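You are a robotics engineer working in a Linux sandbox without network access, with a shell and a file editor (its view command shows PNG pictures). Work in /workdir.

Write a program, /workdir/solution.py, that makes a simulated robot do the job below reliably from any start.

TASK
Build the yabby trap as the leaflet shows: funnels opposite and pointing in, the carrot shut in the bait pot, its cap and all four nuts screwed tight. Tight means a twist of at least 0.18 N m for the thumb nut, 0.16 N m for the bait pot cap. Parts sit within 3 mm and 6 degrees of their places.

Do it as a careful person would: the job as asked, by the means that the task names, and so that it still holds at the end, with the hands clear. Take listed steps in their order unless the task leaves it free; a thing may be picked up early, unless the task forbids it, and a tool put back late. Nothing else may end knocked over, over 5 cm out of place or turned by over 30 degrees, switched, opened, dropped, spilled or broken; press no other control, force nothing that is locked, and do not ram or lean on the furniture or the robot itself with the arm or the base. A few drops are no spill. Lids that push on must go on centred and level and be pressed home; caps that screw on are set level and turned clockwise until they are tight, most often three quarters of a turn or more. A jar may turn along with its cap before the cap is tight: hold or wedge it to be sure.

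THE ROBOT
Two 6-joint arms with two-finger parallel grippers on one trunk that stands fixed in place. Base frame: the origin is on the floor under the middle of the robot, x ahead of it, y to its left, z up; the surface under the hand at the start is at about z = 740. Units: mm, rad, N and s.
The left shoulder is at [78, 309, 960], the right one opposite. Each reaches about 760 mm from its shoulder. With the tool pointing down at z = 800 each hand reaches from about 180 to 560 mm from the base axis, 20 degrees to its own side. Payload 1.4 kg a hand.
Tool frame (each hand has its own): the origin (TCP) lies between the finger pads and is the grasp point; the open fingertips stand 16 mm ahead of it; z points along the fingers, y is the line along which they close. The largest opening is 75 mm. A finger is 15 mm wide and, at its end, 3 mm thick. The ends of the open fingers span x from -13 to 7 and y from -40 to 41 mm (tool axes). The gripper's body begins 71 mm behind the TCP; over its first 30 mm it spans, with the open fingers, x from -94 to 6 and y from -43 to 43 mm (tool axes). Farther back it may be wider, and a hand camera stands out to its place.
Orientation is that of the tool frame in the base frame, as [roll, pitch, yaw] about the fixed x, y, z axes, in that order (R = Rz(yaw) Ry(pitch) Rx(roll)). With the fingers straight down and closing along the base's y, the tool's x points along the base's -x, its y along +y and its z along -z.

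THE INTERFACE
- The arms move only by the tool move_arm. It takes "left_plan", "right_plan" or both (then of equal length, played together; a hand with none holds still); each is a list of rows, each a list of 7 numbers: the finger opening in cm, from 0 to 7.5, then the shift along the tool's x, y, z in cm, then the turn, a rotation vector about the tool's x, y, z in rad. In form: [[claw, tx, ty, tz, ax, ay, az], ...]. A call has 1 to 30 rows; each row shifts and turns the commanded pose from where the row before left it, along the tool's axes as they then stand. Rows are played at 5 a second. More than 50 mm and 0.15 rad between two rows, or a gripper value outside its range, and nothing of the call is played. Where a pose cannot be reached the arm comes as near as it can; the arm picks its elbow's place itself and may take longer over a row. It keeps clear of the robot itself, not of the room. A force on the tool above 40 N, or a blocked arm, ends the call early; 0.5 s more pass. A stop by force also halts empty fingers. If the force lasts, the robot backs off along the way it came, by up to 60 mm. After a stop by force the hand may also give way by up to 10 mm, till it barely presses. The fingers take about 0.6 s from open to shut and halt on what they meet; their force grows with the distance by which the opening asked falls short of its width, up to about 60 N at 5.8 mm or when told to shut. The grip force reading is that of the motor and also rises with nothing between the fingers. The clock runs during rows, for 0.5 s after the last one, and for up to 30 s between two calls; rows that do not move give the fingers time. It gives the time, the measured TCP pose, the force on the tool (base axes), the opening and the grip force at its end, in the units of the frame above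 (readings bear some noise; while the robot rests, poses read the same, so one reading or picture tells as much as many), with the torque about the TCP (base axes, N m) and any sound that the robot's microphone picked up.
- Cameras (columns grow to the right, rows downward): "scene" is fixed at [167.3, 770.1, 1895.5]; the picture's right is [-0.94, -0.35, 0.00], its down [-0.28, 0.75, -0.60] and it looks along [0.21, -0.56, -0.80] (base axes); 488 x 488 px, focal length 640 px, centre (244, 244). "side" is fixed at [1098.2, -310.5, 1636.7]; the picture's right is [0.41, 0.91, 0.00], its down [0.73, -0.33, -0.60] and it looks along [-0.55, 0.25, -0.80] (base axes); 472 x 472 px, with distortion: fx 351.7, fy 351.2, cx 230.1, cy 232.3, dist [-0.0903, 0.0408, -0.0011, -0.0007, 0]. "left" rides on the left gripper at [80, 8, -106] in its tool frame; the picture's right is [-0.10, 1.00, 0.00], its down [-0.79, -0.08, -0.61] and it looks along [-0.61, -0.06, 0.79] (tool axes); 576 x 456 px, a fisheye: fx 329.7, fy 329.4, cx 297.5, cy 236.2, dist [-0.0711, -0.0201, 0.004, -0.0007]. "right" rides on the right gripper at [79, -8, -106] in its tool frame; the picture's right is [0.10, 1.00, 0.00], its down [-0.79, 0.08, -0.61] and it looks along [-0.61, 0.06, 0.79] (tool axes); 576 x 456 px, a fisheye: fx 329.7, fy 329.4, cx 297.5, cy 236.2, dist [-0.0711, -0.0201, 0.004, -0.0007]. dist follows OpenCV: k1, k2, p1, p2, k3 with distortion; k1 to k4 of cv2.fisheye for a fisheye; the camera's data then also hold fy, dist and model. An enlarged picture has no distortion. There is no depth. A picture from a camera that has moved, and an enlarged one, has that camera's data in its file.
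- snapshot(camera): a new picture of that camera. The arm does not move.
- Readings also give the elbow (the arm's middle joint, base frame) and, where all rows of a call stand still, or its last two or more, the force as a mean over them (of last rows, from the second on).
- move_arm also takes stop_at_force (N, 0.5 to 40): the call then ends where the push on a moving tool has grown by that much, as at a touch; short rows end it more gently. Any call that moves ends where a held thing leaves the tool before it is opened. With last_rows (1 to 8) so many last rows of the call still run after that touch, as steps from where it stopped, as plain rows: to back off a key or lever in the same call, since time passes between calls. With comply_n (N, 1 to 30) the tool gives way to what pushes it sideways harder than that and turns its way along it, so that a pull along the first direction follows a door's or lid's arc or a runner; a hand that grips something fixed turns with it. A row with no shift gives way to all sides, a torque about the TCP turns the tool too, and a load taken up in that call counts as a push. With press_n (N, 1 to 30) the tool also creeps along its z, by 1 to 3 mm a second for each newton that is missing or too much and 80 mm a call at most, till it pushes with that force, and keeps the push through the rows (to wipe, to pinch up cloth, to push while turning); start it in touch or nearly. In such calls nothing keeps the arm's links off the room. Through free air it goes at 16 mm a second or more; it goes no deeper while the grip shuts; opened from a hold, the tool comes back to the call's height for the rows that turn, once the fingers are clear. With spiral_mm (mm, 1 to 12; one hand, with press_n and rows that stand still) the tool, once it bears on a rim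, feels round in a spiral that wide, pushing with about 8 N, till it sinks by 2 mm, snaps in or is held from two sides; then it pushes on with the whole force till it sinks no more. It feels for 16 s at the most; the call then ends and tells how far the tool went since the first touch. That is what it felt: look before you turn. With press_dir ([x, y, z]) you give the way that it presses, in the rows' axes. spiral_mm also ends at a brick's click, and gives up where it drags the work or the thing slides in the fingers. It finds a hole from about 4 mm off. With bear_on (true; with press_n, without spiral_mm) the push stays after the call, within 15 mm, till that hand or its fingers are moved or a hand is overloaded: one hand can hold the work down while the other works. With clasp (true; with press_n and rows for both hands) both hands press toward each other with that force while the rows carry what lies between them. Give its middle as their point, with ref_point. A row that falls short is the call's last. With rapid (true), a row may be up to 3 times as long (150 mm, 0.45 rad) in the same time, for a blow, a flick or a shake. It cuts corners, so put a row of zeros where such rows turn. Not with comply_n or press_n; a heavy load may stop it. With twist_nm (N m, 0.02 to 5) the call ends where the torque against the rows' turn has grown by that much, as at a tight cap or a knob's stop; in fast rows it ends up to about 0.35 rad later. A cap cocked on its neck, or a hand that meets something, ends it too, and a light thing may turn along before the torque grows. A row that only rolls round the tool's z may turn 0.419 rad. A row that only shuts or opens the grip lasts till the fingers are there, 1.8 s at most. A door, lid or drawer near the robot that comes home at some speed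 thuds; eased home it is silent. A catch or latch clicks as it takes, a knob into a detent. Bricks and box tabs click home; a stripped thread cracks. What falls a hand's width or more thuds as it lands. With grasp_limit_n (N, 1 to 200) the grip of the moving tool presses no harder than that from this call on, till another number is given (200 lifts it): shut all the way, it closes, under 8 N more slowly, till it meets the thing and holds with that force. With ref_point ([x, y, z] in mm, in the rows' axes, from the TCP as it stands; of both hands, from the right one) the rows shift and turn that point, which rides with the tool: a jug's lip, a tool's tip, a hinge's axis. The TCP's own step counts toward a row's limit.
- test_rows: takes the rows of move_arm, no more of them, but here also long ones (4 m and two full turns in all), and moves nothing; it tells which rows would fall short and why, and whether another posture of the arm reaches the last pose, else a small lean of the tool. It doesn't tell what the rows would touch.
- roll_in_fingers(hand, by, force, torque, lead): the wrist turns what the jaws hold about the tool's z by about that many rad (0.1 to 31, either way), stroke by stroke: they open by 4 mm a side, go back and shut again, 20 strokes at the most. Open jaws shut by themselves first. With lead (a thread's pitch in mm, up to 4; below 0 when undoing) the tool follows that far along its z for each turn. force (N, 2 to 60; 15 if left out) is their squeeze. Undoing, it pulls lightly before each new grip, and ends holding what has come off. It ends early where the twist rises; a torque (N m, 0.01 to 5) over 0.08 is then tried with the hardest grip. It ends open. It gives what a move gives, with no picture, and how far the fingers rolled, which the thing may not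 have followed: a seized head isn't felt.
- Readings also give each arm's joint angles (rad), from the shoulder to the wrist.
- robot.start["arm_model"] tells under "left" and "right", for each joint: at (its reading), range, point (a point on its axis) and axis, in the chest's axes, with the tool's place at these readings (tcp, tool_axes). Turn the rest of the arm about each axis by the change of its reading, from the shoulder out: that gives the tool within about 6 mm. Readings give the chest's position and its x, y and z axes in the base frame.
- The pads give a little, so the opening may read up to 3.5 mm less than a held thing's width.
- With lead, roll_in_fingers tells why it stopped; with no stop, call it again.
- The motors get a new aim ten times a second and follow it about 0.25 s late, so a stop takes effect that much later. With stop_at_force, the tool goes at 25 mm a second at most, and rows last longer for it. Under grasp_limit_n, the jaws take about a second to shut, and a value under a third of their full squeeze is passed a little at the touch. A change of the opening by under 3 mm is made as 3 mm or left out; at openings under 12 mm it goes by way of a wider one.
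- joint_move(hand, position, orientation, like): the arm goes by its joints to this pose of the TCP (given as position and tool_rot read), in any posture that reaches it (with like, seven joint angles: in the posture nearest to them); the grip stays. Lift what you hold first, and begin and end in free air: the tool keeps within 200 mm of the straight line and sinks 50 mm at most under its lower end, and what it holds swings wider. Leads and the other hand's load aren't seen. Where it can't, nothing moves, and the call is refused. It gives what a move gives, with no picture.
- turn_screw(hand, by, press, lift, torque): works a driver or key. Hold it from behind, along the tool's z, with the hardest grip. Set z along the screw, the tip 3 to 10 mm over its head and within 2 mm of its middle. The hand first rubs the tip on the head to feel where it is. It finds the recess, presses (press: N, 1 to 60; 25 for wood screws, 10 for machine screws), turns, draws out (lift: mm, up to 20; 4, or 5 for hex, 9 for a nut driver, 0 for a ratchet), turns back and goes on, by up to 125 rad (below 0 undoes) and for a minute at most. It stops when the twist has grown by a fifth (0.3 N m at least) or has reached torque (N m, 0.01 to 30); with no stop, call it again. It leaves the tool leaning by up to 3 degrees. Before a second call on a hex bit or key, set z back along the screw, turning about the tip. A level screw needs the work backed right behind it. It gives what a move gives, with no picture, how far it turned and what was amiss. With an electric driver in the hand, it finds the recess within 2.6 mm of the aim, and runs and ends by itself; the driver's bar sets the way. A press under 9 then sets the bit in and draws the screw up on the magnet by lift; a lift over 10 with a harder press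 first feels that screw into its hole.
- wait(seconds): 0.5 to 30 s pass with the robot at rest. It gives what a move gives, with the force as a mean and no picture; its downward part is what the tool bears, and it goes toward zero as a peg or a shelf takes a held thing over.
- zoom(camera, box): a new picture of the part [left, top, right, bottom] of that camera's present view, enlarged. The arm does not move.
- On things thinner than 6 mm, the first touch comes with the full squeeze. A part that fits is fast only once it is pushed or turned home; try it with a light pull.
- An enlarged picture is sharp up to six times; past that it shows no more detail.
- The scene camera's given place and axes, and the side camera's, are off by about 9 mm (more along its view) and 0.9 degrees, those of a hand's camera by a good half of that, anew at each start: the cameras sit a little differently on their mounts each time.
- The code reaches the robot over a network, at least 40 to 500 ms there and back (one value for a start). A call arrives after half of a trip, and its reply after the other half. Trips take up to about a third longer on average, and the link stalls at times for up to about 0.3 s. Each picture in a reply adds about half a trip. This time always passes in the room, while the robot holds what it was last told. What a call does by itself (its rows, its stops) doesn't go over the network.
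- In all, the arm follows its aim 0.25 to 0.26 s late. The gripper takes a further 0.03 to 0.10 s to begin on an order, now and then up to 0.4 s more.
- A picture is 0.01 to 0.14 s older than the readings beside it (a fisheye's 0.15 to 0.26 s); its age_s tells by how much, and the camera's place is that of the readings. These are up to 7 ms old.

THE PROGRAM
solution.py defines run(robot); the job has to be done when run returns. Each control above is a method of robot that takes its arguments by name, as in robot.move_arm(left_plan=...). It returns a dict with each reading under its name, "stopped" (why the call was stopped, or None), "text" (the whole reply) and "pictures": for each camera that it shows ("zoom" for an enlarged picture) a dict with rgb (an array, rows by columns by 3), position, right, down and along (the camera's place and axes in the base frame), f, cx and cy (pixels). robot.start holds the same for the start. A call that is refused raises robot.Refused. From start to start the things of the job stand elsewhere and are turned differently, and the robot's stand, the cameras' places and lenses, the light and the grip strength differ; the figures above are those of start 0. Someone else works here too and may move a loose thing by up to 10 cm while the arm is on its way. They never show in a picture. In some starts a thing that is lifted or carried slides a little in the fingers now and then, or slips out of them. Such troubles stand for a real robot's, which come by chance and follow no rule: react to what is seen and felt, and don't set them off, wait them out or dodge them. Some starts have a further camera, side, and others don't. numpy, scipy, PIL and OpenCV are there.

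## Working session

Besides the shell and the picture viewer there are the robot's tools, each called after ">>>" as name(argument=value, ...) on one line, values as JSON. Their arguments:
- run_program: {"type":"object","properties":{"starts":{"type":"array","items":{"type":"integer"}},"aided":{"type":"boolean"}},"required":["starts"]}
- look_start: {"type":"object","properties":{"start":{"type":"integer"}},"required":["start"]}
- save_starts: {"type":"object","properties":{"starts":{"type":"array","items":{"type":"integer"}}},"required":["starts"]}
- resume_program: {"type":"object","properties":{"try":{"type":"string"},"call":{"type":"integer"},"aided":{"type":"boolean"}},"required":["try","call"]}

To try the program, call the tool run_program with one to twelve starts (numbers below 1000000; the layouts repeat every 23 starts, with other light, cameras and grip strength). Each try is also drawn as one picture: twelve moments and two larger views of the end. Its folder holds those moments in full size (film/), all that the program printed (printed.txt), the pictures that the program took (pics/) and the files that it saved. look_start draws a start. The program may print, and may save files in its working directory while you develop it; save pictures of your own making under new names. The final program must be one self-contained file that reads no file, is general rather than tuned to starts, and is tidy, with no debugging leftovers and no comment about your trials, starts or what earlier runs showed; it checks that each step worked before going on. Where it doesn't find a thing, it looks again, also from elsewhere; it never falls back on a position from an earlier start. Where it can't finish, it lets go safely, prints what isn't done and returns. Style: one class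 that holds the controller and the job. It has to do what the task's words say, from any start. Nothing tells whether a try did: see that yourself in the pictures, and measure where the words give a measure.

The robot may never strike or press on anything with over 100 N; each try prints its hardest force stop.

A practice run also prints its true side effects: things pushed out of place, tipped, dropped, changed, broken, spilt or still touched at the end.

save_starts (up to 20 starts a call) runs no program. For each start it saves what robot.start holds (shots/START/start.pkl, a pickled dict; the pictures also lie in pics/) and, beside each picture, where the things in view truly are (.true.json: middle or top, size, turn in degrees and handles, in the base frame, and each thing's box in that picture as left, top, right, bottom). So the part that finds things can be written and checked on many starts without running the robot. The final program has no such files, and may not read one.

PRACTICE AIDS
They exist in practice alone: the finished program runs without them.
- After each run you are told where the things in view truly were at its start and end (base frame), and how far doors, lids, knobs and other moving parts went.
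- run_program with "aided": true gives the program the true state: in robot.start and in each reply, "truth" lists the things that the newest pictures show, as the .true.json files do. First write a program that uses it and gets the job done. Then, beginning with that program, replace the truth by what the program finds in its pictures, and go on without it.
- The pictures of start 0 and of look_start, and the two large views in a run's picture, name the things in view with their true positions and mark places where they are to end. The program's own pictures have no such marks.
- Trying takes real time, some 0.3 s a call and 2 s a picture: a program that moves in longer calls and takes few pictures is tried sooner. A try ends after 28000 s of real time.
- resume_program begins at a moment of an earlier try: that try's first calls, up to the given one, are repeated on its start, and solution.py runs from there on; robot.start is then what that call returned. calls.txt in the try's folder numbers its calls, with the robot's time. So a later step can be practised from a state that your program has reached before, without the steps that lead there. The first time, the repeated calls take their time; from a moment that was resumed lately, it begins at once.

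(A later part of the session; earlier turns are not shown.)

```bash
cd /workdir; cat src/d_find.py src/e_handle.py
```

```text
    # -------------------------------------------------------------- finding the parts

    def missing(self, kind=None):
        return [part for part in self.parts if not part.known and kind in (None, part.kind)
                and part is not self.leaflet]

    def suppose(self, camera, part, x, y, yaw, tilt=0.0):
        """Believes a part to rest on the table or in the base, on the line of sight on which a camera has its mark."""
        sign, eye = MARKS[part.kind], self.pose(self.cameras[camera])[:3, 3]
        posture, sigmas = tilted(part.kind, tilt), np.add(sign.sigmas, [0, 0, 0.26 * bool(tilt), 0, 0, 0])
        if self.base.known and np.abs(carry(inverse(self.pose(self.base)), [(x, y, TABLE)])).max() < 127:
            posture, sigmas = shift(z=7) @ posture, sigmas + [0.08, 0.08, 0, 0, 0, 3]
        sight, point = np.array([x, y, TABLE + sign.height]) - eye, carry(posture, [(0, 0, sign.height)])[0]
        x, y, _ = eye + sight * (TABLE + point[2] - eye[2]) / sight[2]
        self.rebase(part, None, on_table(x, y, yaw) @ shift(-point[0]) @ posture, sigmas, inverse(posture))
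        pose = self.relation(self.cameras[camera], part)[0]
        across = np.linalg.svd([inverse(pose)[:3, 3] - [0, 0, sign.height]])[2][1:] @ adjoint(shift(z=-sign.height))[3:]
        self.learn(self.cameras[camera], part, pose, across.T @ across / sign.doubt ** 2)

    def is_new(self, picture, part, place):
        """Whether a part at a place would be in plain view, and not be one of those known."""
        camera, mark_point = picture["camera"], carry(place, [(0, 0, MARKS[part.kind].height)])
        eye = self.pose(self.cameras[camera])
        points = carry(inverse(eye), np.vstack([mark_point, carry(place, part.shape.edges[:, 0])]))
        scenery = self.scenery(camera, part, eye)
        shown = in_picture(picture, points) & ~hidden(points, scenery.solids, scenery.balls)
        return (shown[0] and shown.mean() > 0.6 and min(out_from(hand, place) for hand in SIDE) < 830 - 80 * (part.kind != "rim")
                and room_between(self.solids(), np.c_[mark_point, 0]) > (0 if part.strayed and part.kind in ROUND else 18))

    def confirm(self, camera, part, x, y, yaw):
        """Tests a guess in an enlarged picture; a part that fits is known from then on."""
        hint, trials = part.local, []
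        self.suppose(camera, part, x, y, yaw)
        picture = self.close_up(camera, self.outline(part), 3 * MARKS[part.kind].doubt + 8)
        postures = [(yaw + turn, 0.0) for turn in MARKS[part.kind].yaws]
        if part.strayed and part.kind in ROUND:
            postures += [(turn, PI / 2) for turn in ALL_ROUND[::2]]
        for posture in postures:
            self.suppose(camera, part, x, y, *posture)
            fit = self.match(picture, part)
            trials.append((proof(fit, part.kind) - 0.03 * posture[1], posture, fit))
        merit, posture, fit = max(trials, key=lambda trial: trial[:2])
        if merit < MARKS[part.kind].least:
            part.local = hint
            return False
        self.suppose(camera, part, x, y, *posture)
        self.learn(self.cameras[camera], part, fit.seen, fit.information)
        part.known = True
        return True

    def fill_rack(self):
        """Believes the walls to stand in the rack, the mesh walls first and the funnels facing away from them."""
        for wall, slot in zip([part for part in self.parts if "wall" in part.kind], RACK_SLOTS):
            self.rebase(wall, self.rack, slot, RACKED)
            wall.known = True

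    def orient_rack(self):
        """Turns the rack round if the pictures of the survey show the funnels on its other side."""
        rings = RACK_SLOTS[2:] @ shift(0, 10, WALL_HEIGHT / 2) @ spin(0, PI / 2)
        funnels, shown = carry(rings, np.c_[circle(29), np.zeros(24)]), np.zeros(2)
        for (picture, eye), way in itertools.product(self.views, (0, 1)):
            points = carry(inverse(eye) @ self.pose(self.rack) @ spin(2, way * PI), funnels)
            shown[way] += likeness(sample(picture, picture["rgb"], points), "orange")[in_picture(picture, points)].sum()
        if shown[1] > shown[0]:
            self.rebase(self.rack, None, self.pose(self.rack) @ spin(2, PI), [1e-4, 1e-4, 0.01, 3, 3, 0.05])
            self.fill_rack()

    def find_leaflet(self):
        """Seeks the leaflet, which has to be kept clear of, behind the rack in the pictures of the survey."""
        leaflet, guess, best = self.leaflet, self.pose(self.rack) @ shift(265, -155), 0.62
        spread = np.diag(np.square([0.005, 0.005, 0.15, 70, 70, 5]))
        for picture, eye in self.views:
            if in_picture(picture, carry(inverse(eye) @ guess, leaflet.shape.edges[:, 0])).mean() > 0.7:
                fit = fit_edges(picture, leaflet.shape, inverse(eye) @ guess, spread, OPEN_VIEW)
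                if fit is not None and fit.match > best:
                    leaflet.local, leaflet.known, best = eye @ fit.pose, True, fit.match

    def look(self, camera):
        """Takes a picture, gets the camera's bearings from the base, and tries what may be a missing part."""
        picture = self.picture(camera)
        if self.base.known:
            self.measure(picture, self.base, 0.55)
        for kind in MARKS:
            eye, rates = self.relation(None, self.cameras[camera])
            sure = np.trace(rates[:3] @ self.covariance @ rates[:3].T) < 0.016 ** 2
            if not self.missing(kind) or not (sure or kind == "base"):
                continue
            failures, strayed = 0, self.missing(kind)[0].strayed
            alike = [(self.pose(part) @ part.shape.solids[0][0], part.shape.solids[0][1]) for part in self.parts
                     if part.known and part.kind in (*ROUND, "base") and kind in ROUND]
            for guess in guesses(picture, eye, kind, alike, 0.65 if strayed else 0.35):
                if self.missing(kind) and failures < 4 and self.is_new(picture, self.missing(kind)[0], on_table(*guess)):
                    failures += not self.confirm(camera, self.missing(kind)[0], *guess)
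            if kind == "rack" and self.rack.known:
                self.fill_rack()
        if sure and self.table_depth is None:
            self.views.append((dict(picture, features={}), eye))

    def look_out(self, hand, bearing, pitch):
        """Looks over the table from high up, at a bearing from the shoulder that counts outward."""
        side = SIDE[hand]
        pose = shift(60, 300 * side) @ spin(2, bearing * side) @ shift(130 + 280 * pitch, 0, 990 + 200 * pitch)
        if self.arms[hand].load is None:
            self.arms[hand].claw = 75.0
            if self.travel(hand, pose @ spin(1, -pitch) @ DOWN):
                self.look(hand)

    def look_from_outside(self):
        for camera in sorted(set(self.cameras) - set(SIDE)):
            self.look(camera)

    def search(self, kind=None):
        """Looks, from one place after another, until no part (of a kind) is missing."""
        for camera in sorted(self.cameras, key=lambda camera: camera in SIDE):
            if self.missing(kind):
                self.look(camera)
        for round_ in range(16):
            if not self.missing(kind):
                return
            hint = self.missing(kind)[0].local
            hands = sorted((hand for hand in SIDE if self.arms[hand].load is None), key=lambda hand: out_from(hand, hint))
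            if round_ % 4 == 3 or not hands:
                self.look_from_outside()
            elif round_ % 4 < 2 and hint[2, 3]:
                hand = hands[0] if round_ < 8 else hands[-1]
                tools = self.viewpoints(hand, hint[:3, 3], (270, 420))[0]
                self.arms[hand].claw = 75.0
                if any(self.travel(hand, tool) for tool in tools[:4]):
                    self.look(hand)
            else:
                for hand in hands:
                    self.look_out(hand, self.random.uniform(-0.8, 1.2), self.random.uniform(0.2, 0.6))
        if self.missing(kind):
            raise Setback(f"the {self.missing(kind)[0].kind} is nowhere to be seen")

    def recheck(self):
        """Finds the loose parts again that the fixed cameras show to have gone, and rights those that have toppled."""
        pictures = [self.picture(camera) for camera in sorted(set(self.cameras) - set(SIDE))]
        for part in self.parts:
            if part.known and part.parent is None and part.kind in HOLDS:
                fits = [(self.match(picture, part), picture["camera"]) for picture in pictures]
                fits = [(fit.match, camera) for fit, camera in fits if fit is not None]
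                if fits and max(fits)[0] < 0.5 and not any(self.see(camera, part) for _, camera in fits):
                    print(f"Setback: {self.lose(part, 'has been moved')}.")
        self.search()
        for part in self.parts * 2:
            if part.kind in TOPPLING and part.parent is None and self.pose(part)[2, 2] < 0.7:
                self.turn_over(part)

    def calibrate(self, hand):
        """Looks at the base from postures that differ widely, to learn the errors of an arm."""
        joints = self.viewpoints(hand, carry(self.pose(self.base), [(0, 0, 40)])[0], (250, 450))[1]
        visited = [self.true_joints(hand)]
        for _ in range(2 if len(joints) else 0):
            visited.append(joints[np.argmax(length(joints[:, None] - visited).min(1))])
            if self.travel(hand, self.stand(hand) @ links(hand, visited[-1])[6] @ self.arms[hand].tool.local):
                self.look(hand)

    def survey(self):
        """Finds the parts and the table's edge, and calibrates the arms and cameras on the way."""
        for hand, arm in self.arms.items():
            self.measure(dict(self.lenses[hand], camera=hand), arm.tool)
            self.look_out(hand, 0.0, 0.4)
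            self.look_out(hand, 0.7, 0.4)
        self.look_from_outside()
        self.search("base")
        for hand in SIDE:
            self.look_out(hand, -0.7, 0.25)
            self.calibrate(hand)
            self.look_out(hand, 0.3, 0.3)
        self.search()
        self.orient_rack()
        self.find_leaflet()
        things = np.vstack([self.outline(part) for part in self.parts if part is not self.leaflet])
        self.table_depth, self.views = table_depth(self.views, things), []

    # -------------------------------------------------------------- taking and leaving parts

    def rest(self, hand):
        return self.travel(hand, shift(255, 390 * SIDE[hand], 1010) @ spin(1, -0.15) @ DOWN)

    def make_way(self, hand, tools):
        """Sends the other arm to rest if it stands near the hand's coming poses."""
        other = OTHER[hand]
        coming = self.balls(hand, self.reach(hand, np.array(tools))[0], rough_hand_balls(hand, 75))
        standing = self.balls(other, self.true_joints(other), rough_hand_balls(other, 75))
        if self.arms[other].load is None and room_to_balls(standing, coming).min() < 50:
            self.rest(other)

    def go(self, hand, goal, *then):
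        """Travels to a pose, with the other arm out of the way."""
        self.make_way(hand, [goal, *then])
        if not (self.travel(hand, goal) or self.rest(OTHER[hand]) and self.travel(hand, goal)):
            raise Setback(f"the {hand} arm found no way")

    def ease(self, hand, tools):
        """How comfortable the worst of a series of tool poses (first axis) is; negative if out of reach."""
        return np.minimum(self.reach(hand, tools)[1].min(0), 0.45)

    @staticmethod
    def stages(hold, tool):
        """The tool's poses for taking a part: near it, nearer, on it and lifted."""
        return np.array([tool @ shift(z=-BACK_OFF), tool @ shift(z=-BACK_OFF / 2), tool, shift(z=hold.lift) @ tool])

    def choose_grasp(self, part, hold, goals, rise, costs=0.0, hands=SIDE):
        """The best hand, grasp and goal for taking a part to one of some goals, or None."""
        taking = self.stages(hold, self.pose(part) @ hold.grasps)
        placing = np.array([goals, shift(z=rise) @ goals])[:, :, None] @ hold.grasps
        choices = []
        for hand in hands:
            (at_part, part_ease), (at_goal, goal_ease) = self.reach(hand, taking), self.reach(hand, placing)
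            part_ease, goal_ease = part_ease.min(0).clip(0, 0.45), goal_ease.min(0).clip(0, 0.45)
            cost = (hold.costs + np.reshape(costs, (-1, 1)) + 0.05 / (part_ease + 0.03) + 0.1 / (goal_ease + 0.03)
                    + strain(at_part).max(0) + strain(at_goal).max(0))
            good = (part_ease > 0.02) & (goal_ease > 0.06) & (cost.argsort(0).argsort(0) < 4)
            room, found = self.room_check(hand, [part], hold.opening, grasping=True), 0
            for goal, grasp in np.argwhere(good)[np.argsort(cost[good])]:
                rooms = room(np.vstack([at_part[:, grasp], at_goal[:, goal, grasp]]))
                if rooms.min() > 1:
                    choices.append(SimpleNamespace(hand=hand, hold=hold, grasp=hold.grasps[grasp], goal=goals[goal],
                                                   cost=cost[goal, grasp] + 3 / rooms[:4].min() + 3 / rooms[4:].min()))
                    found += 1
                if found == 24:
                    break
        return min(choices, default=None, key=lambda choice: choice.cost)

    def settle(self, hand, goal, within=1.2, tries=2):
        """Slides to a pose until the pads stand there."""
        for _ in range(tries):
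            self.slide(hand, goal)
            if length(carry(self.tool(hand), PAD) - carry(goal, PAD))[0] < within:
                break

    def see(self, hand, part):
        """Measures a part in a close picture of it."""
        return self.track(self.close_up(hand, self.outline(part)), part, STRAY)

    def view(self, hand, bodies, target, distances, keep_clear=()):
        """Takes a hand's camera to where it learns most about bodies, clear of some poses of the other hand."""
        other = OTHER[hand]
        tools, joints = self.viewpoints(hand, target, distances)
        for tool in keep_clear:
            coming = self.balls(other, self.reach(other, tool)[0], rough_hand_balls(other, 40))
            good = room_to_balls(coming, self.balls(hand, joints, rough_hand_balls(hand, 75))) > 25
            tools, joints = tools[good], joints[good]
        few = self.random.permutation(len(tools))[:45]
        merit = [sum(self.insight(hand, tools[k], body) for body in bodies)
                 - length((joints[k] - self.true_joints(hand)) * LEVERS) / 400 for k in few]
        self.arms[hand].claw = 75.0
        return any(self.travel(hand, tools[k]) for k in few[np.argsort(merit)[::-1][:4]])

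    def take(self, part, choice):
        """Closes a hand on a part, after a look from near it and another from between the fingers."""
        hand, hold, grasp = choice.hand, choice.hold, choice.grasp
        arm = self.arms[hand]
        arm.claw, arm.hold = hold.opening, hold
        self.go(hand, *self.stages(hold, self.pose(part) @ grasp))
        for _ in range(3):
            if not self.see(hand, part):
                raise self.lose(part, "is not where it was")
            off = twist(inverse(self.tool(hand)) @ self.pose(part) @ grasp)
            if length(off[3:] / [3, 2, 3]) < 1:
                break
            self.settle(hand, self.pose(part) @ grasp, 2)
        self.grip(hand, 0.0, grasp_limit_n=hold.squeeze)
        if abs(arm.gap - hold.width) > min(4, 0.6 * hold.width):
            raise self.lose(part, "was missed by the fingers")
        off = twist(inverse(self.tool(hand)) @ self.pose(part) @ grasp) * [0, 1, 0, 1, 0, 1]
        local = motion(off) @ inverse(grasp)
        self.rebase(part, arm.tool, local, [0.012, 0.025, 0.012, 1.2, 0.5, 1.2], inverse(local) @ shift(*PAD[0]))
        arm.load = part

    def pick(self, part, choice):
        self.take(part, choice)
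        self.slide(choice.hand, shift(z=choice.hold.lift) @ self.tool(choice.hand))

    def holder(self, part):
        return next((hand for hand, arm in self.arms.items() if arm.load is part), None)

    def holding_at(self, hand, pose):
        """The tool's pose that puts its load at a pose."""
        return pose @ inverse(self.arms[hand].load.local)

    def release(self, hand):
        """Stops pressing, opens the fingers and backs off."""
        arm = self.arms[hand]
        self.slide(hand, self.tool(hand), free=False, rest=0)
        arm.load = None
        self.grip(hand, arm.hold.opening, grasp_limit_n=200)
        arm.claw = min(arm.claw, arm.gap + 1)
        self.slide(hand, self.tool(hand) @ shift(z=-BACK_OFF), step=18, rest=0)

    def leave_on_table(self, hand, doubt):
        """Lets go of a load that touches the table, and measures it where it comes to rest."""
        part = self.arms[hand].load
        pose, turn = self.pose(part), 1e-4 if part.kind in ROUND else doubt / 100
        posture, yaw = np.eye(4), heading(pose)
        if pose[2, 2] < 0.5:
            posture, yaw, turn = tilted(part.kind, PI / 2), math.atan2(pose[1, 2], pose[0, 2]), 0.1
        place = on_table(*(pose @ inverse(posture))[:2, 3], yaw)
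        self.rebase(part, None, place @ posture, [1e-4, 1e-4, turn, doubt, doubt, 0.05], inverse(posture))
        self.release(hand)
        if not self.see(hand, part):
            raise self.lose(part, "is not where it was left")

    def put_down(self, hand, spot):
        """Sets the load gently on a spot of the table."""
        part = self.arms[hand].load
        self.go(hand, self.holding_at(hand, shift(z=self.arms[hand].hold.lift) @ spot), self.holding_at(hand, spot))
        self.track(self.picture(hand), part, SLIDE, inverse(part.local) @ shift(*PAD[0]))
        self.slide(hand, self.holding_at(hand, shift(z=4) @ spot), step=8)
        path = self.reach(hand, self.holding_at(hand, shift(z=[2, 0]) @ spot))[0]
        self.follow(hand, path, free=False, push=self.giving(hand, path, (0, 0, -1 - part.shape.weight), PAD[0]))
        self.leave_on_table(hand, 3)

    def free_spots(self, part, keep_clear, turns=(0.0,), shared=False):
        """Good spots for a part on the table, off the poses that the base or the rim will pass, and their costs.

        They lie in the reach of one hand or, if they are shared, of both.
        """
        pose, balls = self.pose(part), part.shape.balls[::len(part.shape.balls) // 120 + 1]
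        least_depth, least_room = (-40, 20) if part.kind == "rim" else (45, 40)
        spots = on_table(*np.mgrid[0:720:20, -660:661:20].reshape(2, -1, 1), heading(pose) + np.array(turns))
        spots = spots.reshape(-1, 4, 4)
        depth = self.table_depth[cell_of(carry(spots, balls[:, :3]))].min(1)
        spots, depth = spots[depth > least_depth], depth[depth > least_depth]
        outs = [out_from(hand, spots) for hand in SIDE]
        out = np.max(outs, 0) - 150 if shared else np.min(outs, 0)
        solids = self.solids([part]) + [(way @ SQUARE[0], SQUARE[1]) for way in keep_clear]
        room = room_between(solids, carry_balls(spots, balls), 90.0)
        costs = (length(spots[:, :2, 3] - pose[:2, 3]) / 300 + np.maximum(np.abs(out - 310) - 70, 0) / 80
                 + ((90 - room) / 45) ** 2 + np.maximum(-depth, 0) / 20)
        best = [k for k in np.argsort(costs) if room[k] > least_room][:60 * len(turns):3]
        return spots[best], costs[best]

    def put_away(self, hand):
        """Sets the load down on a free spot that suits the way it is held."""
        spots, costs = self.free_spots(self.arms[hand].load, self.pose(self.base)[None])
        spots = spots[:, None] @ spin(2, ALL_ROUND)
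        joints, margin = self.reach(hand, self.holding_at(hand, spots))
        room = self.room_check(hand, grasping=True)(joints)
        costs = costs[:, None] + 0.3 / margin.clip(0.001, 0.45) + 20 / room.clip(0.1, 30)
        self.put_down(hand, spots[np.unravel_index(costs.argmin(), costs.shape)])

    def set_aside(self, part, keep_clear, shared=False):
        """Moves a part to a free spot within easy reach; tells whether there is a way to do so."""
        turns = np.arange(-2, 3) * (0.2 if part.kind == "rim" else 0.4)
        spots, costs = self.free_spots(part, keep_clear, turns, shared)
        for hold in (HOLDS[part.kind], by_the_tips(HOLDS[part.kind])) if len(spots) else ():
            choice = self.choose_grasp(part, hold, spots, hold.lift, costs)
            if choice is not None:
                self.pick(part, choice)
                self.put_down(choice.hand, choice.goal)
                return True
        return False

    def turn_over(self, part):
        """Sets a lying part upright or, as the hand cannot tilt farther, one that is upside down on its edge."""
        pose, hold = self.pose(part), RIGHTING[part.kind]
        upside_down = pose[2, 2] < -0.7
        tilts = PI / 2 + np.array([0, 0.1, 0.2]) if upside_down else np.array(TOPPLING[part.kind][2])
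        spots, costs = (found[:8] for found in self.free_spots(part, self.pose(self.base)[None]))
        goals = (spots[:, None, None] @ spin(2, ALL_ROUND[::2, None]) @ [tilted(part.kind, tilt) for tilt in tilts])
        costs = np.broadcast_to(costs[:, None, None] + 3 * (tilts - tilts[0]), goals.shape[:3])
        choices = []
        for turn in ALL_ROUND[::2] if upside_down else [0.0]:
            part.local = pose @ spin(2, turn)
            choices.append((self.choose_grasp(part, hold, goals.reshape(-1, 4, 4), hold.lift, costs.ravel()), turn))
        choice, turn = min(choices, key=lambda pair: pair[0].cost if pair[0] else np.inf)
        part.local = pose @ spin(2, turn)
        if choice is None:
            raise Setback(f"the {part.kind} has toppled where it cannot be righted")
        self.pick(part, choice)
        self.put_down(choice.hand, choice.goal)

    def plan_haul(self, part, goals, costs):
        """The best way for the base or the rim to one of some goals, and the parts that have to go first."""
        others = [other for other in self.parts if other.known and other is not part and other.parent is not self.base]
        balls = [carry_balls(self.pose(other), other.shape.balls[other.shape.balls[:, 2] < 25]) for other in others]
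        start, best = self.pose(part), (np.inf, None, None)
        for k, bend in itertools.product(np.argsort(costs), (0.0, 0.25, 0.45)):
            if costs[k] > best[0]:
                break
            way = goals[k][:2, 3] - start[:2, 3]
            corner = shift(*way * [bend, -bend]) @ between(start, goals[k], 2)[0]
            poses = np.vstack([[start], between(start, corner, 10), between(corner, goals[k], 10)])
            cost, blockers = costs[k] + bend, []
            for other, filling in zip(others, balls):
                room = room_between([SQUARE], carry_balls(inverse(poses), filling), 60.0)
                touched = room.min() < min(12, room[0] - 2) or room[-1] < 12
                if other.kind in HOLDS and other.parent is None and other is not self.base:
                    blocks = touched or other.kind != "rim" and room[-1] < 55
                    blockers += [other] * bool(blocks)
                    cost += blocks * (3 if other.kind == "rim" else 0.5)
                else:
                    cost += np.inf if touched else 3 / max(room[4:].min(), 3)
            if cost < best[0]:
                best = cost, poses, blockers
        if best[1] is None:
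            raise Setback(f"there is no way to draw the {part.kind} nearer")
        return best[1:]

    def haul(self, part, hold, goals, costs):
        """Clears a way and draws the base or the rim over the table to one of some goals."""
        for _ in self.parts:
            self.recheck()
            poses, blockers = self.plan_haul(part, goals, costs)
            if not any(self.set_aside(blocker, poses) for blocker in blockers):
                break
        choice = self.choose_grasp(part, hold, poses[-1:], 0)
        if blockers or choice is None:
            raise Setback(f"the {part.kind} cannot be drawn nearer")
        hand, friction = choice.hand, 2.0
        self.make_way(hand, poses @ choice.grasp)
        self.take(part, choice)
        for count, place in enumerate([*poses[2::2], poses[-1], poses[-1]]):
            if count in (3, 6, 8):
                self.track(self.picture(hand), part, (0.002, 0.002, 0.02, 0.7, 0.7, 0.3))
            goal = self.holding_at(hand, place)
            goal[2, 3] = self.tool(hand)[2, 3] + np.clip(goal[2, 3] - self.tool(hand)[2, 3], -3, 3)
            way = (goal - self.tool(hand))[:3, 3] * [1, 1, 0]
            if length(way) > 5:
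                path = self.reach(hand, between(self.tool(hand), goal, 4))[0]
                way /= length(way)
                if self.follow(hand, path, rest=0, free=False, push=self.giving(hand, path, friction * way, PAD[0])):
                    break
                friction = np.clip(friction + 0.12 * (goal - self.tool(hand))[:3, 3] @ way, 0, 14)
        self.leave_on_table(hand, 8)

    def choose_hand_over(self, part, goals, rise):
        """How to pick a wall so that the other hand, which gets it turned round, can take it to one of some goals."""
        give, take, choices = HOLDS["give wall"], HOLDS["take wall"], []
        for giver, way in itertools.product(SIDE, (0, 1)):
            at_part = self.ease(giver, self.stages(give, self.pose(part) @ give.grasps[way]))
            at_goal = self.ease(OTHER[giver], np.array([goals, shift(z=rise) @ goals]) @ take.grasps[1 - way])
            choices.append(SimpleNamespace(hand=giver, hold=give, grasp=give.grasps[way], goal=goals[at_goal.argmax()],
                                           cost=-min(at_part, at_goal.max())))
        return min((choice for choice in choices if choice.cost < -0.03), default=None, key=lambda choice: choice.cost)

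    def hand_over(self, giver):
        """Passes a wall from hand to hand over the trap."""
        part, take, taker = self.arms[giver].load, HOLDS["take wall"], OTHER[giver]
        station = shift(200, 30 * SIDE[giver], TABLE + ROD_TOP + 25) @ spin(2, -1.31 * SIDE[giver])
        self.go(giver, station @ HOLDS["give wall"].grasps[0])
        if self.view(taker, [part], self.outline(part).mean(0), (200, 300)):
            self.track(self.picture(taker), part, SLIDE, inverse(part.local) @ shift(*PAD[0]))
        far_end = int(inverse(part.local)[0, 3] < 0)
        self.take(part, SimpleNamespace(hand=taker, hold=take, grasp=take.grasps[far_end]))
        self.release(giver)
```

```bash
cd /workdir; cat src/f_fit.py src/g_job.py
```

```text
    # -------------------------------------------------------------- fitting parts

    def misses(self, part, goal):
        """How far the leading points of a part are from their places at a goal."""
        return carry(self.pose(part), part.shape.leading) - carry(goal, part.shape.leading)

    def seat_at(self, part, height):
        """The pose of a part over its seat, at a height above the table."""
        return self.pose(self.base) @ shift(z=height - part.seat[2, 3]) @ part.seat

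    def over_seat(self, part, within):
        return part.seat is not None and length(self.misses(part, self.seat_at(part, 0))[:, :2]).max() < within

    def put_in_seat(self, part):
        self.rebase(part, self.base, part.seat, [0.004, 0.004, 0.004, 0.5, 0.5, 3])
        self.loosen(self.base, NUDGE)

    def light_push(self, hand, point):
        """The force that lets a point of the tool sink clearly when nothing bears it."""
        turning = self.giving(hand, self.arms[hand].joints, (0, 0, 1), point)
        return np.clip(11 / (turning ** 2 @ STIFFNESS), 2, 5)

    def wiggle(self, hand, goal, radius, swing=0.0, harder=0.0):
        """Circles the load about a pose while pressing it straight down; gives its misses."""
        part, time = self.arms[hand].load, np.linspace(0, 1, 29)[1:] if radius else np.ones(1)
        size = np.minimum(1, np.minimum(4 * time, 3 * (1 - time)))
        across, along = size * np.cos(6 * PI * time), size * np.sin(6 * PI * time)
        sunk = min(self.misses(part, goal)[:, 2].mean(), 0)
        poses = shift(radius * across, radius * along, sunk) @ goal @ spin(2, swing * size * np.sin(10 * PI * time))
        path, point = self.reach(hand, self.holding_at(hand, poses))[0], part.local[:3, 3]
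        forces = (self.light_push(hand, point) + harder) * np.c_[-along / 4, across / 4, -np.ones(len(time))]
        self.follow(hand, path, free=False, push=self.giving(hand, path, forces, point))
        return self.misses(part, goal)

    def tap_in(self, hand, goal):
        """Sets the load down again and again, each time where its way in most likely is; tells whether it sank in."""
        part, lead, tops = self.arms[hand].load, np.zeros(2), [-2.0]
        places = np.mgrid[-5:5.1:0.5, -5:5.1:0.5].reshape(2, -1).T
        chances = (1 + (length(places) / 3) ** 2) ** -2

        def catches(offsets):
            return np.exp(-(length(offsets) / 1.3) ** 4)

        for tap in range(12):
            top, target = np.median(tops), places[(catches(places[:, None] - places) @ chances).argmax()]
            aim, lifted = shift(*target + lead) @ goal, shift(*self.misses(part, goal)[0, :2], top + 4) @ goal
            hop = np.vstack([[lifted], shift(z=top + np.array([4.5, 4.5, 2.5, 0.5, -1])) @ aim])
            self.follow(hand, self.reach(hand, self.holding_at(hand, hop))[0], rest=0, free=False)
            self.wiggle(hand, aim, 0)
            miss = self.misses(part, goal)[0]
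            if top - 4 < miss[2] and (miss[2] < top - 0.7 or not tap):
                self.wiggle(hand, shift(*miss[:2]) @ goal, 2)
            depth = self.misses(part, goal)[0, 2]
            if depth < top - 3.5:
                return True
            tops.append(depth)
            lead = np.clip(lead + (target - miss[:2]) / 2, -3, 3)
            chances *= 1 - 0.9 * catches(places - miss[:2])
        return False

    def rock_in(self, hand, goal, witness):
        """Rocks a wide load on its seat until all its leading points sink in; the other hand's camera may check it."""
        part = self.arms[hand].load
        self.slide(hand, self.holding_at(hand, shift(z=-2) @ goal), step=4, free=False)
        for radius in (0, 2, 3.5, 5):
            if self.wiggle(hand, goal, radius, 0.7 * radius / length(part.shape.leading).max())[:, 2].max() < -4.5:
                break
        self.aim_at(hand, goal, witness)
        miss = self.misses(part, self.seat_at(part, SEATS[part.kind].contact))
        return miss[:, 2].max() < -4.5 and length(miss[:, :2]).max() < 6

    def aim_at(self, hand, goal, cameras):
        """Measures the load and what is built round its goal; tells whether the load was seen."""
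        part = self.arms[hand].load
        around = carry(goal, part.shape.leading)[:, None] + np.array(list(itertools.product((-20, 20), repeat=3)))
        seen = False
        for camera in cameras:
            picture = self.picture(camera)
            self.track(picture, self.base, NUDGE)
            if seen:
                self.measure(picture, part)
            else:
                seen = self.track(picture, part, SLIDE, inverse(part.local) @ shift(*PAD[0]))
            for points in around:
                picture = self.close_up(camera, points)
                self.measure(picture, self.base)
                seen = self.measure(picture, part) or seen
        return seen

    def lower(self, hand, goal):
        """Lets a load that has found its way sink to its goal, in short steps so that it cannot bind hard."""
        part = self.arms[hand].load
        for _ in range(10):
            above = self.misses(part, goal)[:, 2].mean()
            step = shift(z=max(above - 25, 0)) @ goal
            path = self.reach(hand, self.holding_at(hand, between(shift(z=above) @ goal, step, 3)))[0]
            self.follow(hand, path, free=False, push=self.giving(hand, path, (0, 0, -1.5), part.local[:3, 3]))
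            if above < 25:
                break
            if self.misses(part, step)[:, 2].mean() > 5:
                self.wiggle(hand, step, 1.5)

    def insert(self, hand):
        """Feels the load into its seat on the base."""
        part, cameras = self.arms[hand].load, [hand]
        contact, home = SEATS[part.kind].contact, part.seat[2, 3]
        wide = len(part.shape.leading) > 1
        above, *below = self.holding_at(hand, np.array([self.seat_at(part, z) for z in (contact + 25, contact, home)]))
        self.go(hand, above, *below)
        if wide and self.view(OTHER[hand], (part, self.base), self.seat_at(part, contact)[:3, 3], (200, 450), below):
            cameras.insert(0, OTHER[hand])
        self.aim_at(hand, self.seat_at(part, contact + 12), cameras[:1])
        for _ in range(4):
            self.settle(hand, self.holding_at(hand, self.seat_at(part, contact + 11)), 3)
            self.aim_at(hand, self.seat_at(part, contact), cameras)
            goal = self.seat_at(part, contact)
            if part.kind == "cap":
                self.slide(hand, self.holding_at(hand, shift(z=-2) @ goal), step=4, free=False)
                self.wiggle(hand, goal, 1.5)
                return
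            if self.rock_in(hand, goal, cameras[:-1]) if wide else self.tap_in(hand, goal):
                break
            lift = 12 - self.misses(part, goal)[:, 2].min()
            self.slide(hand, shift(z=lift) @ self.tool(hand), step=8, rest=0, free=False)
        else:
            raise Setback(f"the {part.kind} did not go in")
        if part.kind == "carrot":
            self.settle(hand, self.holding_at(hand, self.seat_at(part, home)), 3)
        else:
            self.press_home(hand)

    def press_home(self, hand):
        """Takes a load that has found its way down to its seat; a post has to be turned into its square socket."""
        part = self.arms[hand].load
        goal, post = self.pose(self.base) @ part.seat, part.kind == "post"
        self.grip(hand, 0.0, grasp_limit_n=14)
        self.lower(hand, goal)
        for radius in (1.5, 3) if post else (0, 1.5, 3):
            if self.wiggle(hand, goal, radius, 0.02 * radius * post, 2.0)[:, 2].max() < 2:
                return

    def press_again(self, part):
        """Takes hold of a part that stands too high and works it home."""
        goal = self.pose(self.base) @ part.seat
        choice = self.choose_grasp(part, HOLDS[part.kind], goal[None], 0)
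        if choice is not None:
            hand = choice.hand
            self.take(part, choice)
            self.slide(hand, self.holding_at(hand, shift(z=8 + self.misses(part, goal)[:, 2].max()) @ goal), step=4)
            self.aim_at(hand, self.pose(part), [hand])
            self.press_home(hand)
            self.leave_in_seat(hand)

    def leave_in_seat(self, hand):
        """Believes the load to sit in its seat; the cap stays in the fingers to be turned."""
        part = self.arms[hand].load
        self.put_in_seat(part)
        if part.kind == "cap":
            self.arms[hand].load = None
        else:
            self.release(hand)

    def turn(self, hand, axis, grasp, yaws, sink=0.0, step=0.12, **options):
        """Turns the tool about an upright axis from one yaw to another while it sinks."""
        parts = np.linspace(0, 1, int(abs(yaws[1] - yaws[0]) / step) + 2)[1:]
        poses = axis @ shift(z=-sink * parts) @ spin(2, yaws[0] + (yaws[1] - yaws[0]) * parts) @ grasp
        return self.follow(hand, self.reach(hand, poses)[0], free=False, **options)

    def sweep(self, hand, axis, grasp):
        """The first and last yaw of the longest clockwise turn that a hand can make about an upright axis."""
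        yaws = np.arange(PI, -3 * PI, -0.05)
        good = np.r_[False, self.reach(hand, axis @ spin(2, yaws) @ grasp)[1] > 0.12, False]
        runs = np.flatnonzero(np.diff(good)).reshape(-1, 2) - [0, 1]
        return max(yaws[runs], default=np.zeros(2), key=lambda ends: ends[0] - ends[1])

    def stands_twist(self, hand, torque):
        """Twists the gripped part clockwise by the wrist's spring; tells whether it stands a torque in N mm."""
        self.grip(hand, 0.0, grasp_limit_n=200)
        for _ in range(7):
            before = self.tool(hand)
            joints, margin = self.reach(hand, before @ spin(2, torque / STIFFNESS[5] + 0.02))
            if margin < 0.02 or self.follow(hand, [joints], free=False):
                break
            if twist(inverse(before) @ self.tool(hand))[2] < 0.02:
                return True
        return False

    def screw(self, part, hand=None):
        """Turns a part on its thread, stroke by stroke, until it is tight; the hand that is named has it gripped."""
        thread, hold = THREADS[part.kind], HOLDS[part.kind]
        grasp, gripped = thread.grasp, hand is not None
        sweeps = {side: self.sweep(side, self.pose(part), grasp) for side in SIDE}
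        hand = hand or max(SIDE, key=lambda side: np.ptp(sweeps[side]) - out_from(side, self.pose(part)) / 300)
        arm, (first, last) = self.arms[hand], sweeps[hand]
        if first - last < 1:
            raise Setback(f"the {part.kind} is out of reach for turning")
        if not gripped:
            arm.claw, arm.hold = hold.opening, hold
            self.go(hand, self.pose(part) @ shift(z=22) @ spin(2, first) @ grasp, self.pose(part) @ spin(2, last) @ grasp)
        for stroke in range(24):
            if not gripped:
                self.get_in_step(hand)
                picture = self.picture(hand)
                self.track(picture, self.base, NUDGE)
                self.measure(picture, part)
                self.settle(hand, self.pose(part) @ spin(2, first) @ grasp, 2.5)
            self.grip(hand, 0.0, grasp_limit_n=25)
            if abs(arm.gap - hold.width) > 4:
                self.release(hand)
                raise Setback(f"the fingers missed the {part.kind}")
            held, wrist = inverse(self.pose(part)) @ self.tool(hand), arm.joints[5]
            yaw = first + wrap(heading(held @ DOWN) - first)
            off = carry(inverse(grasp) @ spin(2, -yaw) @ held, PAD)[0] - PAD[0]
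            stopped = self.turn(hand, self.pose(part), grasp @ shift(off[0], 0, off[2]), (yaw, last),
                                thread.pitch * (yaw - last) / 2 / PI + 1.5, twist_nm=0.2)
            tight = stopped and stroke > 0 and self.stands_twist(hand, thread.tight)
            part.local = part.local @ shift(z=-thread.pitch * abs(arm.joints[5] - wrist) / 2 / PI)
            self.loosen(part, [0, 0, 0, 0, 0, 0.3 * thread.pitch])
            if tight:
                self.release(hand)
                return
            yaw = last + wrap(heading(inverse(self.pose(part)) @ self.tool(hand) @ DOWN) - last - 2) + 2
            self.grip(hand, hold.opening)
            self.turn(hand, self.pose(part) @ shift(z=3), grasp, (yaw, first), step=0.25, rapid=True)
            gripped = False
        raise Setback(f"the {part.kind} does not get tight")

    def see_in_seat(self, hand, part):
        """Measures a part on the base; a post is sought anew, as it may have turned on its rod."""
        picture = self.picture(hand)
        if not self.track(picture, self.base, NUDGE):
            return False
        if part.kind == "carrot":
            return pot_is_filled(picture, self.relation(self.cameras[hand], self.base)[0])
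        if part.kind != "post":
            return self.track(picture, part, STRAY)
        picture, trials = self.close_up(hand, self.outline(part)), []
        self.measure(picture, self.base)
        for turn in (-PI / 6, PI / 6, 0):
            self.rebase(part, self.base, part.seat @ shift(z=3) @ spin(2, turn), ON_ROD)
            trials.append((proof(self.match(picture, part), part.kind), turn))
        merit, turn = max(trials)
        part.local = part.local @ spin(2, turn)
        return merit > 0.58 and self.measure(picture, part)

    def height_over_seat(self, part):
        """Measures how far a part stands over its last place; one that is not seen there is lost."""
        middle = self.outline(part).mean(0)
        hands = sorted(SIDE, key=lambda hand: length(self.tool(hand)[:3, 3] - middle), reverse="wall" in part.kind)
        height = None
        for attempt, hand in enumerate(hands * 3):
            if (attempt < 2 or self.view(hand, (part, self.base), middle, (170, 350))) and self.see_in_seat(hand, part):
                off = inverse(part.seat) @ part.local
                height = off[2, 3] + SEATS[part.kind].sinks
                if part.kind == "post" and abs(wrap(heading(off), PI / 2)) > 0.15:
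                    height = max(height, SOCKET_DEPTH)
                if height < 2.5 or attempt > 1:
                    break
        if height is None:
            part.parent, part.local = None, self.pose(part)
            raise self.lose(part, "is not seen in its seat")
        return height

    # -------------------------------------------------------------- the steps of the leaflet

    def site_costs(self, sites, spare):
        """How badly poses of the base suit the work; infinite where they leave less than some mm to spare."""
        corners, funnels = sites[:, None] @ CORNERS, SEATS["funnel wall"]
        walls = shift(z=funnels.rise) @ sites[:, None] @ funnels.places[:, 0]
        front = corners[..., 0, 3].min(1)
        slack = np.min([UPRIGHT_REACH - np.min([out_from(hand, corners) for hand in SIDE], 0).max(1),
                        front - 180,
                        100 * self.reach("left", walls[:, :1] @ WALL_HOLD.grasps)[1].max(1) - 12,
                        100 * self.reach("right", walls[:, 1:] @ HOLDS["take wall"].grasps)[1].max(1) - 8], 0)
        overhang = np.maximum(-self.table_depth[cell_of(corners[..., :3, 3])].min(1), 0)
        costs = 12 / (slack.clip(0) + 2) + np.maximum(213 - front, 0) / 6 + overhang / 25
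        return np.where((slack >= spare) & (overhang < 70 - spare), costs, np.inf)

    def place_base(self):
        """Draws the base to where an upright hand can turn every thread and the walls can be put in."""
        x, y, yaw = np.mgrid[300:336:5, -72:73:6, -0.2:0.21:0.04].reshape(3, -1)
        sites = on_table(x, y, yaw)
        for spare, limit in ((0, 3), (0, 7), (-3, 12), (-6, 20)):
            if self.site_costs(self.pose(self.base)[None], spare)[0] < limit:
                return
            costs = self.site_costs(sites, 6) + np.abs(yaw)
            self.haul(self.base, HOLDS["base"], sites[np.isfinite(costs)], costs[np.isfinite(costs)])
        raise Setback("the base does not stay where it is needed")

    def draw_rim_nearer(self, rim):
        pose = self.pose(rim)
        x, y = np.mgrid[-260:-39:20, -100:101:20].reshape(2, -1)
        goals = shift(x, y) @ pose
        out = np.min([out_from(hand, goals) for hand in SIDE], 0)
        costs = np.hypot(x, 2 * y) / 200 + np.maximum(out - 560, 0) / 25
        costs += np.maximum(-self.table_depth[cell_of((goals[:, None] @ CORNERS)[..., :3, 3])].min(1), 0) / 10
        self.haul(rim, HOLDS["wire"], goals, costs)

    def fetch(self, kind):
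        """Picks a part of a kind and gives it a free seat, such that the others can follow."""
        seating = SEATS[kind]
        parts = [part for part in self.parts if part.kind == kind]
        places = [place for place in seating.places
                  if not any(part.done and length(part.seat[:3, 3] - place[0, :3, 3]) < 20 for part in parts)]
        parts = [part for part in parts if not part.done]
        hold = HOLDS["upright cap" if kind == "cap" else kind]
        for _ in range(3):
            self.recheck()
            base = self.pose(self.base)
            choices = [[self.choose_grasp(part, hold, base @ place, seating.rise) for place in places] for part in parts]
            costs = np.array([[choice.cost if choice else 99 for choice in row] for row in choices])
            row, column = min(zip(*linear_sum_assignment(costs)), key=lambda pair: costs[pair])
            part, choice = parts[row], choices[row][column]
            if choice is None and "wall" in kind:
                choice = self.choose_hand_over(part, base @ places[column], seating.rise)
            if choice is not None:
                break
            near = min(out_from(hand, self.pose(part)) for hand in SIDE) < UPRIGHT_REACH
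            if kind == "rim":
                self.draw_rim_nearer(part)
            elif "wall" in kind or not self.set_aside(part, base[None], shared=near):
                raise Setback(f"the {kind} is out of reach")
        else:
            raise Setback(f"the {kind} cannot be brought to its seat")
        self.pick(part, choice)
        part.seat = inverse(base) @ choice.goal
        if kind == "cap":
            grasp = THREADS[kind].grasp
            part.seat = part.seat @ spin(2, self.sweep(choice.hand, choice.goal, grasp)[0]) @ grasp @ inverse(choice.grasp)
        return part

    def mount(self, kind):
        """Brings one more part of a kind home, or goes on with one that is under way."""
        under_way = [part for part in self.parts if part.kind == kind and part.seat is not None and not part.done]
        part = under_way[0] if under_way else self.fetch(kind)
        hand = self.holder(part)
        if hand and self.arms[hand].hold is HOLDS["give wall"]:
            self.hand_over(hand)
            hand = OTHER[hand]
        if hand:
            self.insert(hand)
            self.leave_in_seat(hand)
        elif self.height_over_seat(part) > 3.5 and kind not in THREADS:
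            self.press_again(part)
        if kind in THREADS:
            self.screw(part, hand if kind == "cap" else None)
        height = self.height_over_seat(part)
        if height > 3.5:
            raise Setback(f"the {kind} stands {height:.0f} mm too high")
        if kind != "carrot":
            self.base.shape = joined(self.base.shape, part.shape, shift(z=-SEATS[kind].sinks) @ part.seat)
        part.done = True

    def recover(self):
        """After a setback, frees the hands and looks for what is lost."""
        for hand, arm in self.arms.items():
            if arm.load is None:
                if arm.claw == 0:
                    self.grip(hand, arm.hold.opening, grasp_limit_n=200)
                away = self.tool(hand) @ shift(z=-BACK_OFF)
                if self.room_check(hand)(self.true_joints(hand)) < 20 and self.reach(hand, away)[1] > 0:
                    self.slide(hand, away)
            elif self.over_seat(arm.load, 40):
                clear = self.seat_at(arm.load, SEATS[arm.load.kind].contact + 25)
                self.grip(hand, 0.0, grasp_limit_n=arm.hold.squeeze)
                self.slide(hand, shift(z=max(-self.misses(arm.load, clear)[:, 2].mean(), 0)) @ self.tool(hand))
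        self.search()
        for hand, arm in self.arms.items():
            if arm.load is not None and arm.load.seat is None:
                self.put_away(hand)

    def persist(self, step, *arguments):
        """Takes a step, and takes it again after setbacks."""
        for attempt in range(8):
            try:
                if attempt:
                    self.recover()
                return step(*arguments)
            except Setback as setback:
                last = setback
                print(f"Setback: {setback}.")
        raise last

    def withdraw(self):
        """Leaves what the hands hold on the table and takes them out of the way."""
        for hand, arm in self.arms.items():
            try:
                if arm.load is not None:
                    self.put_away(hand)
                self.rest(hand)
            except Setback as setback:
                print(f"The {hand} hand is not clear: {setback}.")

    def build(self):
        try:
            self.persist(self.survey)
            self.persist(self.place_base)
            for kind in SEATS:
                while any(part.kind == kind and not part.done for part in self.parts):
                    self.persist(self.mount, kind)
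            print("The trap is built.")
        except Setback as setback:
            left = [part.kind for part in self.parts if part.kind in SEATS and not part.done]
            print(f"Stopped because {setback}. Not done: {', '.join(left)}.")
        self.withdraw()


def run(robot):
    TrapBuilder(robot).build()
```

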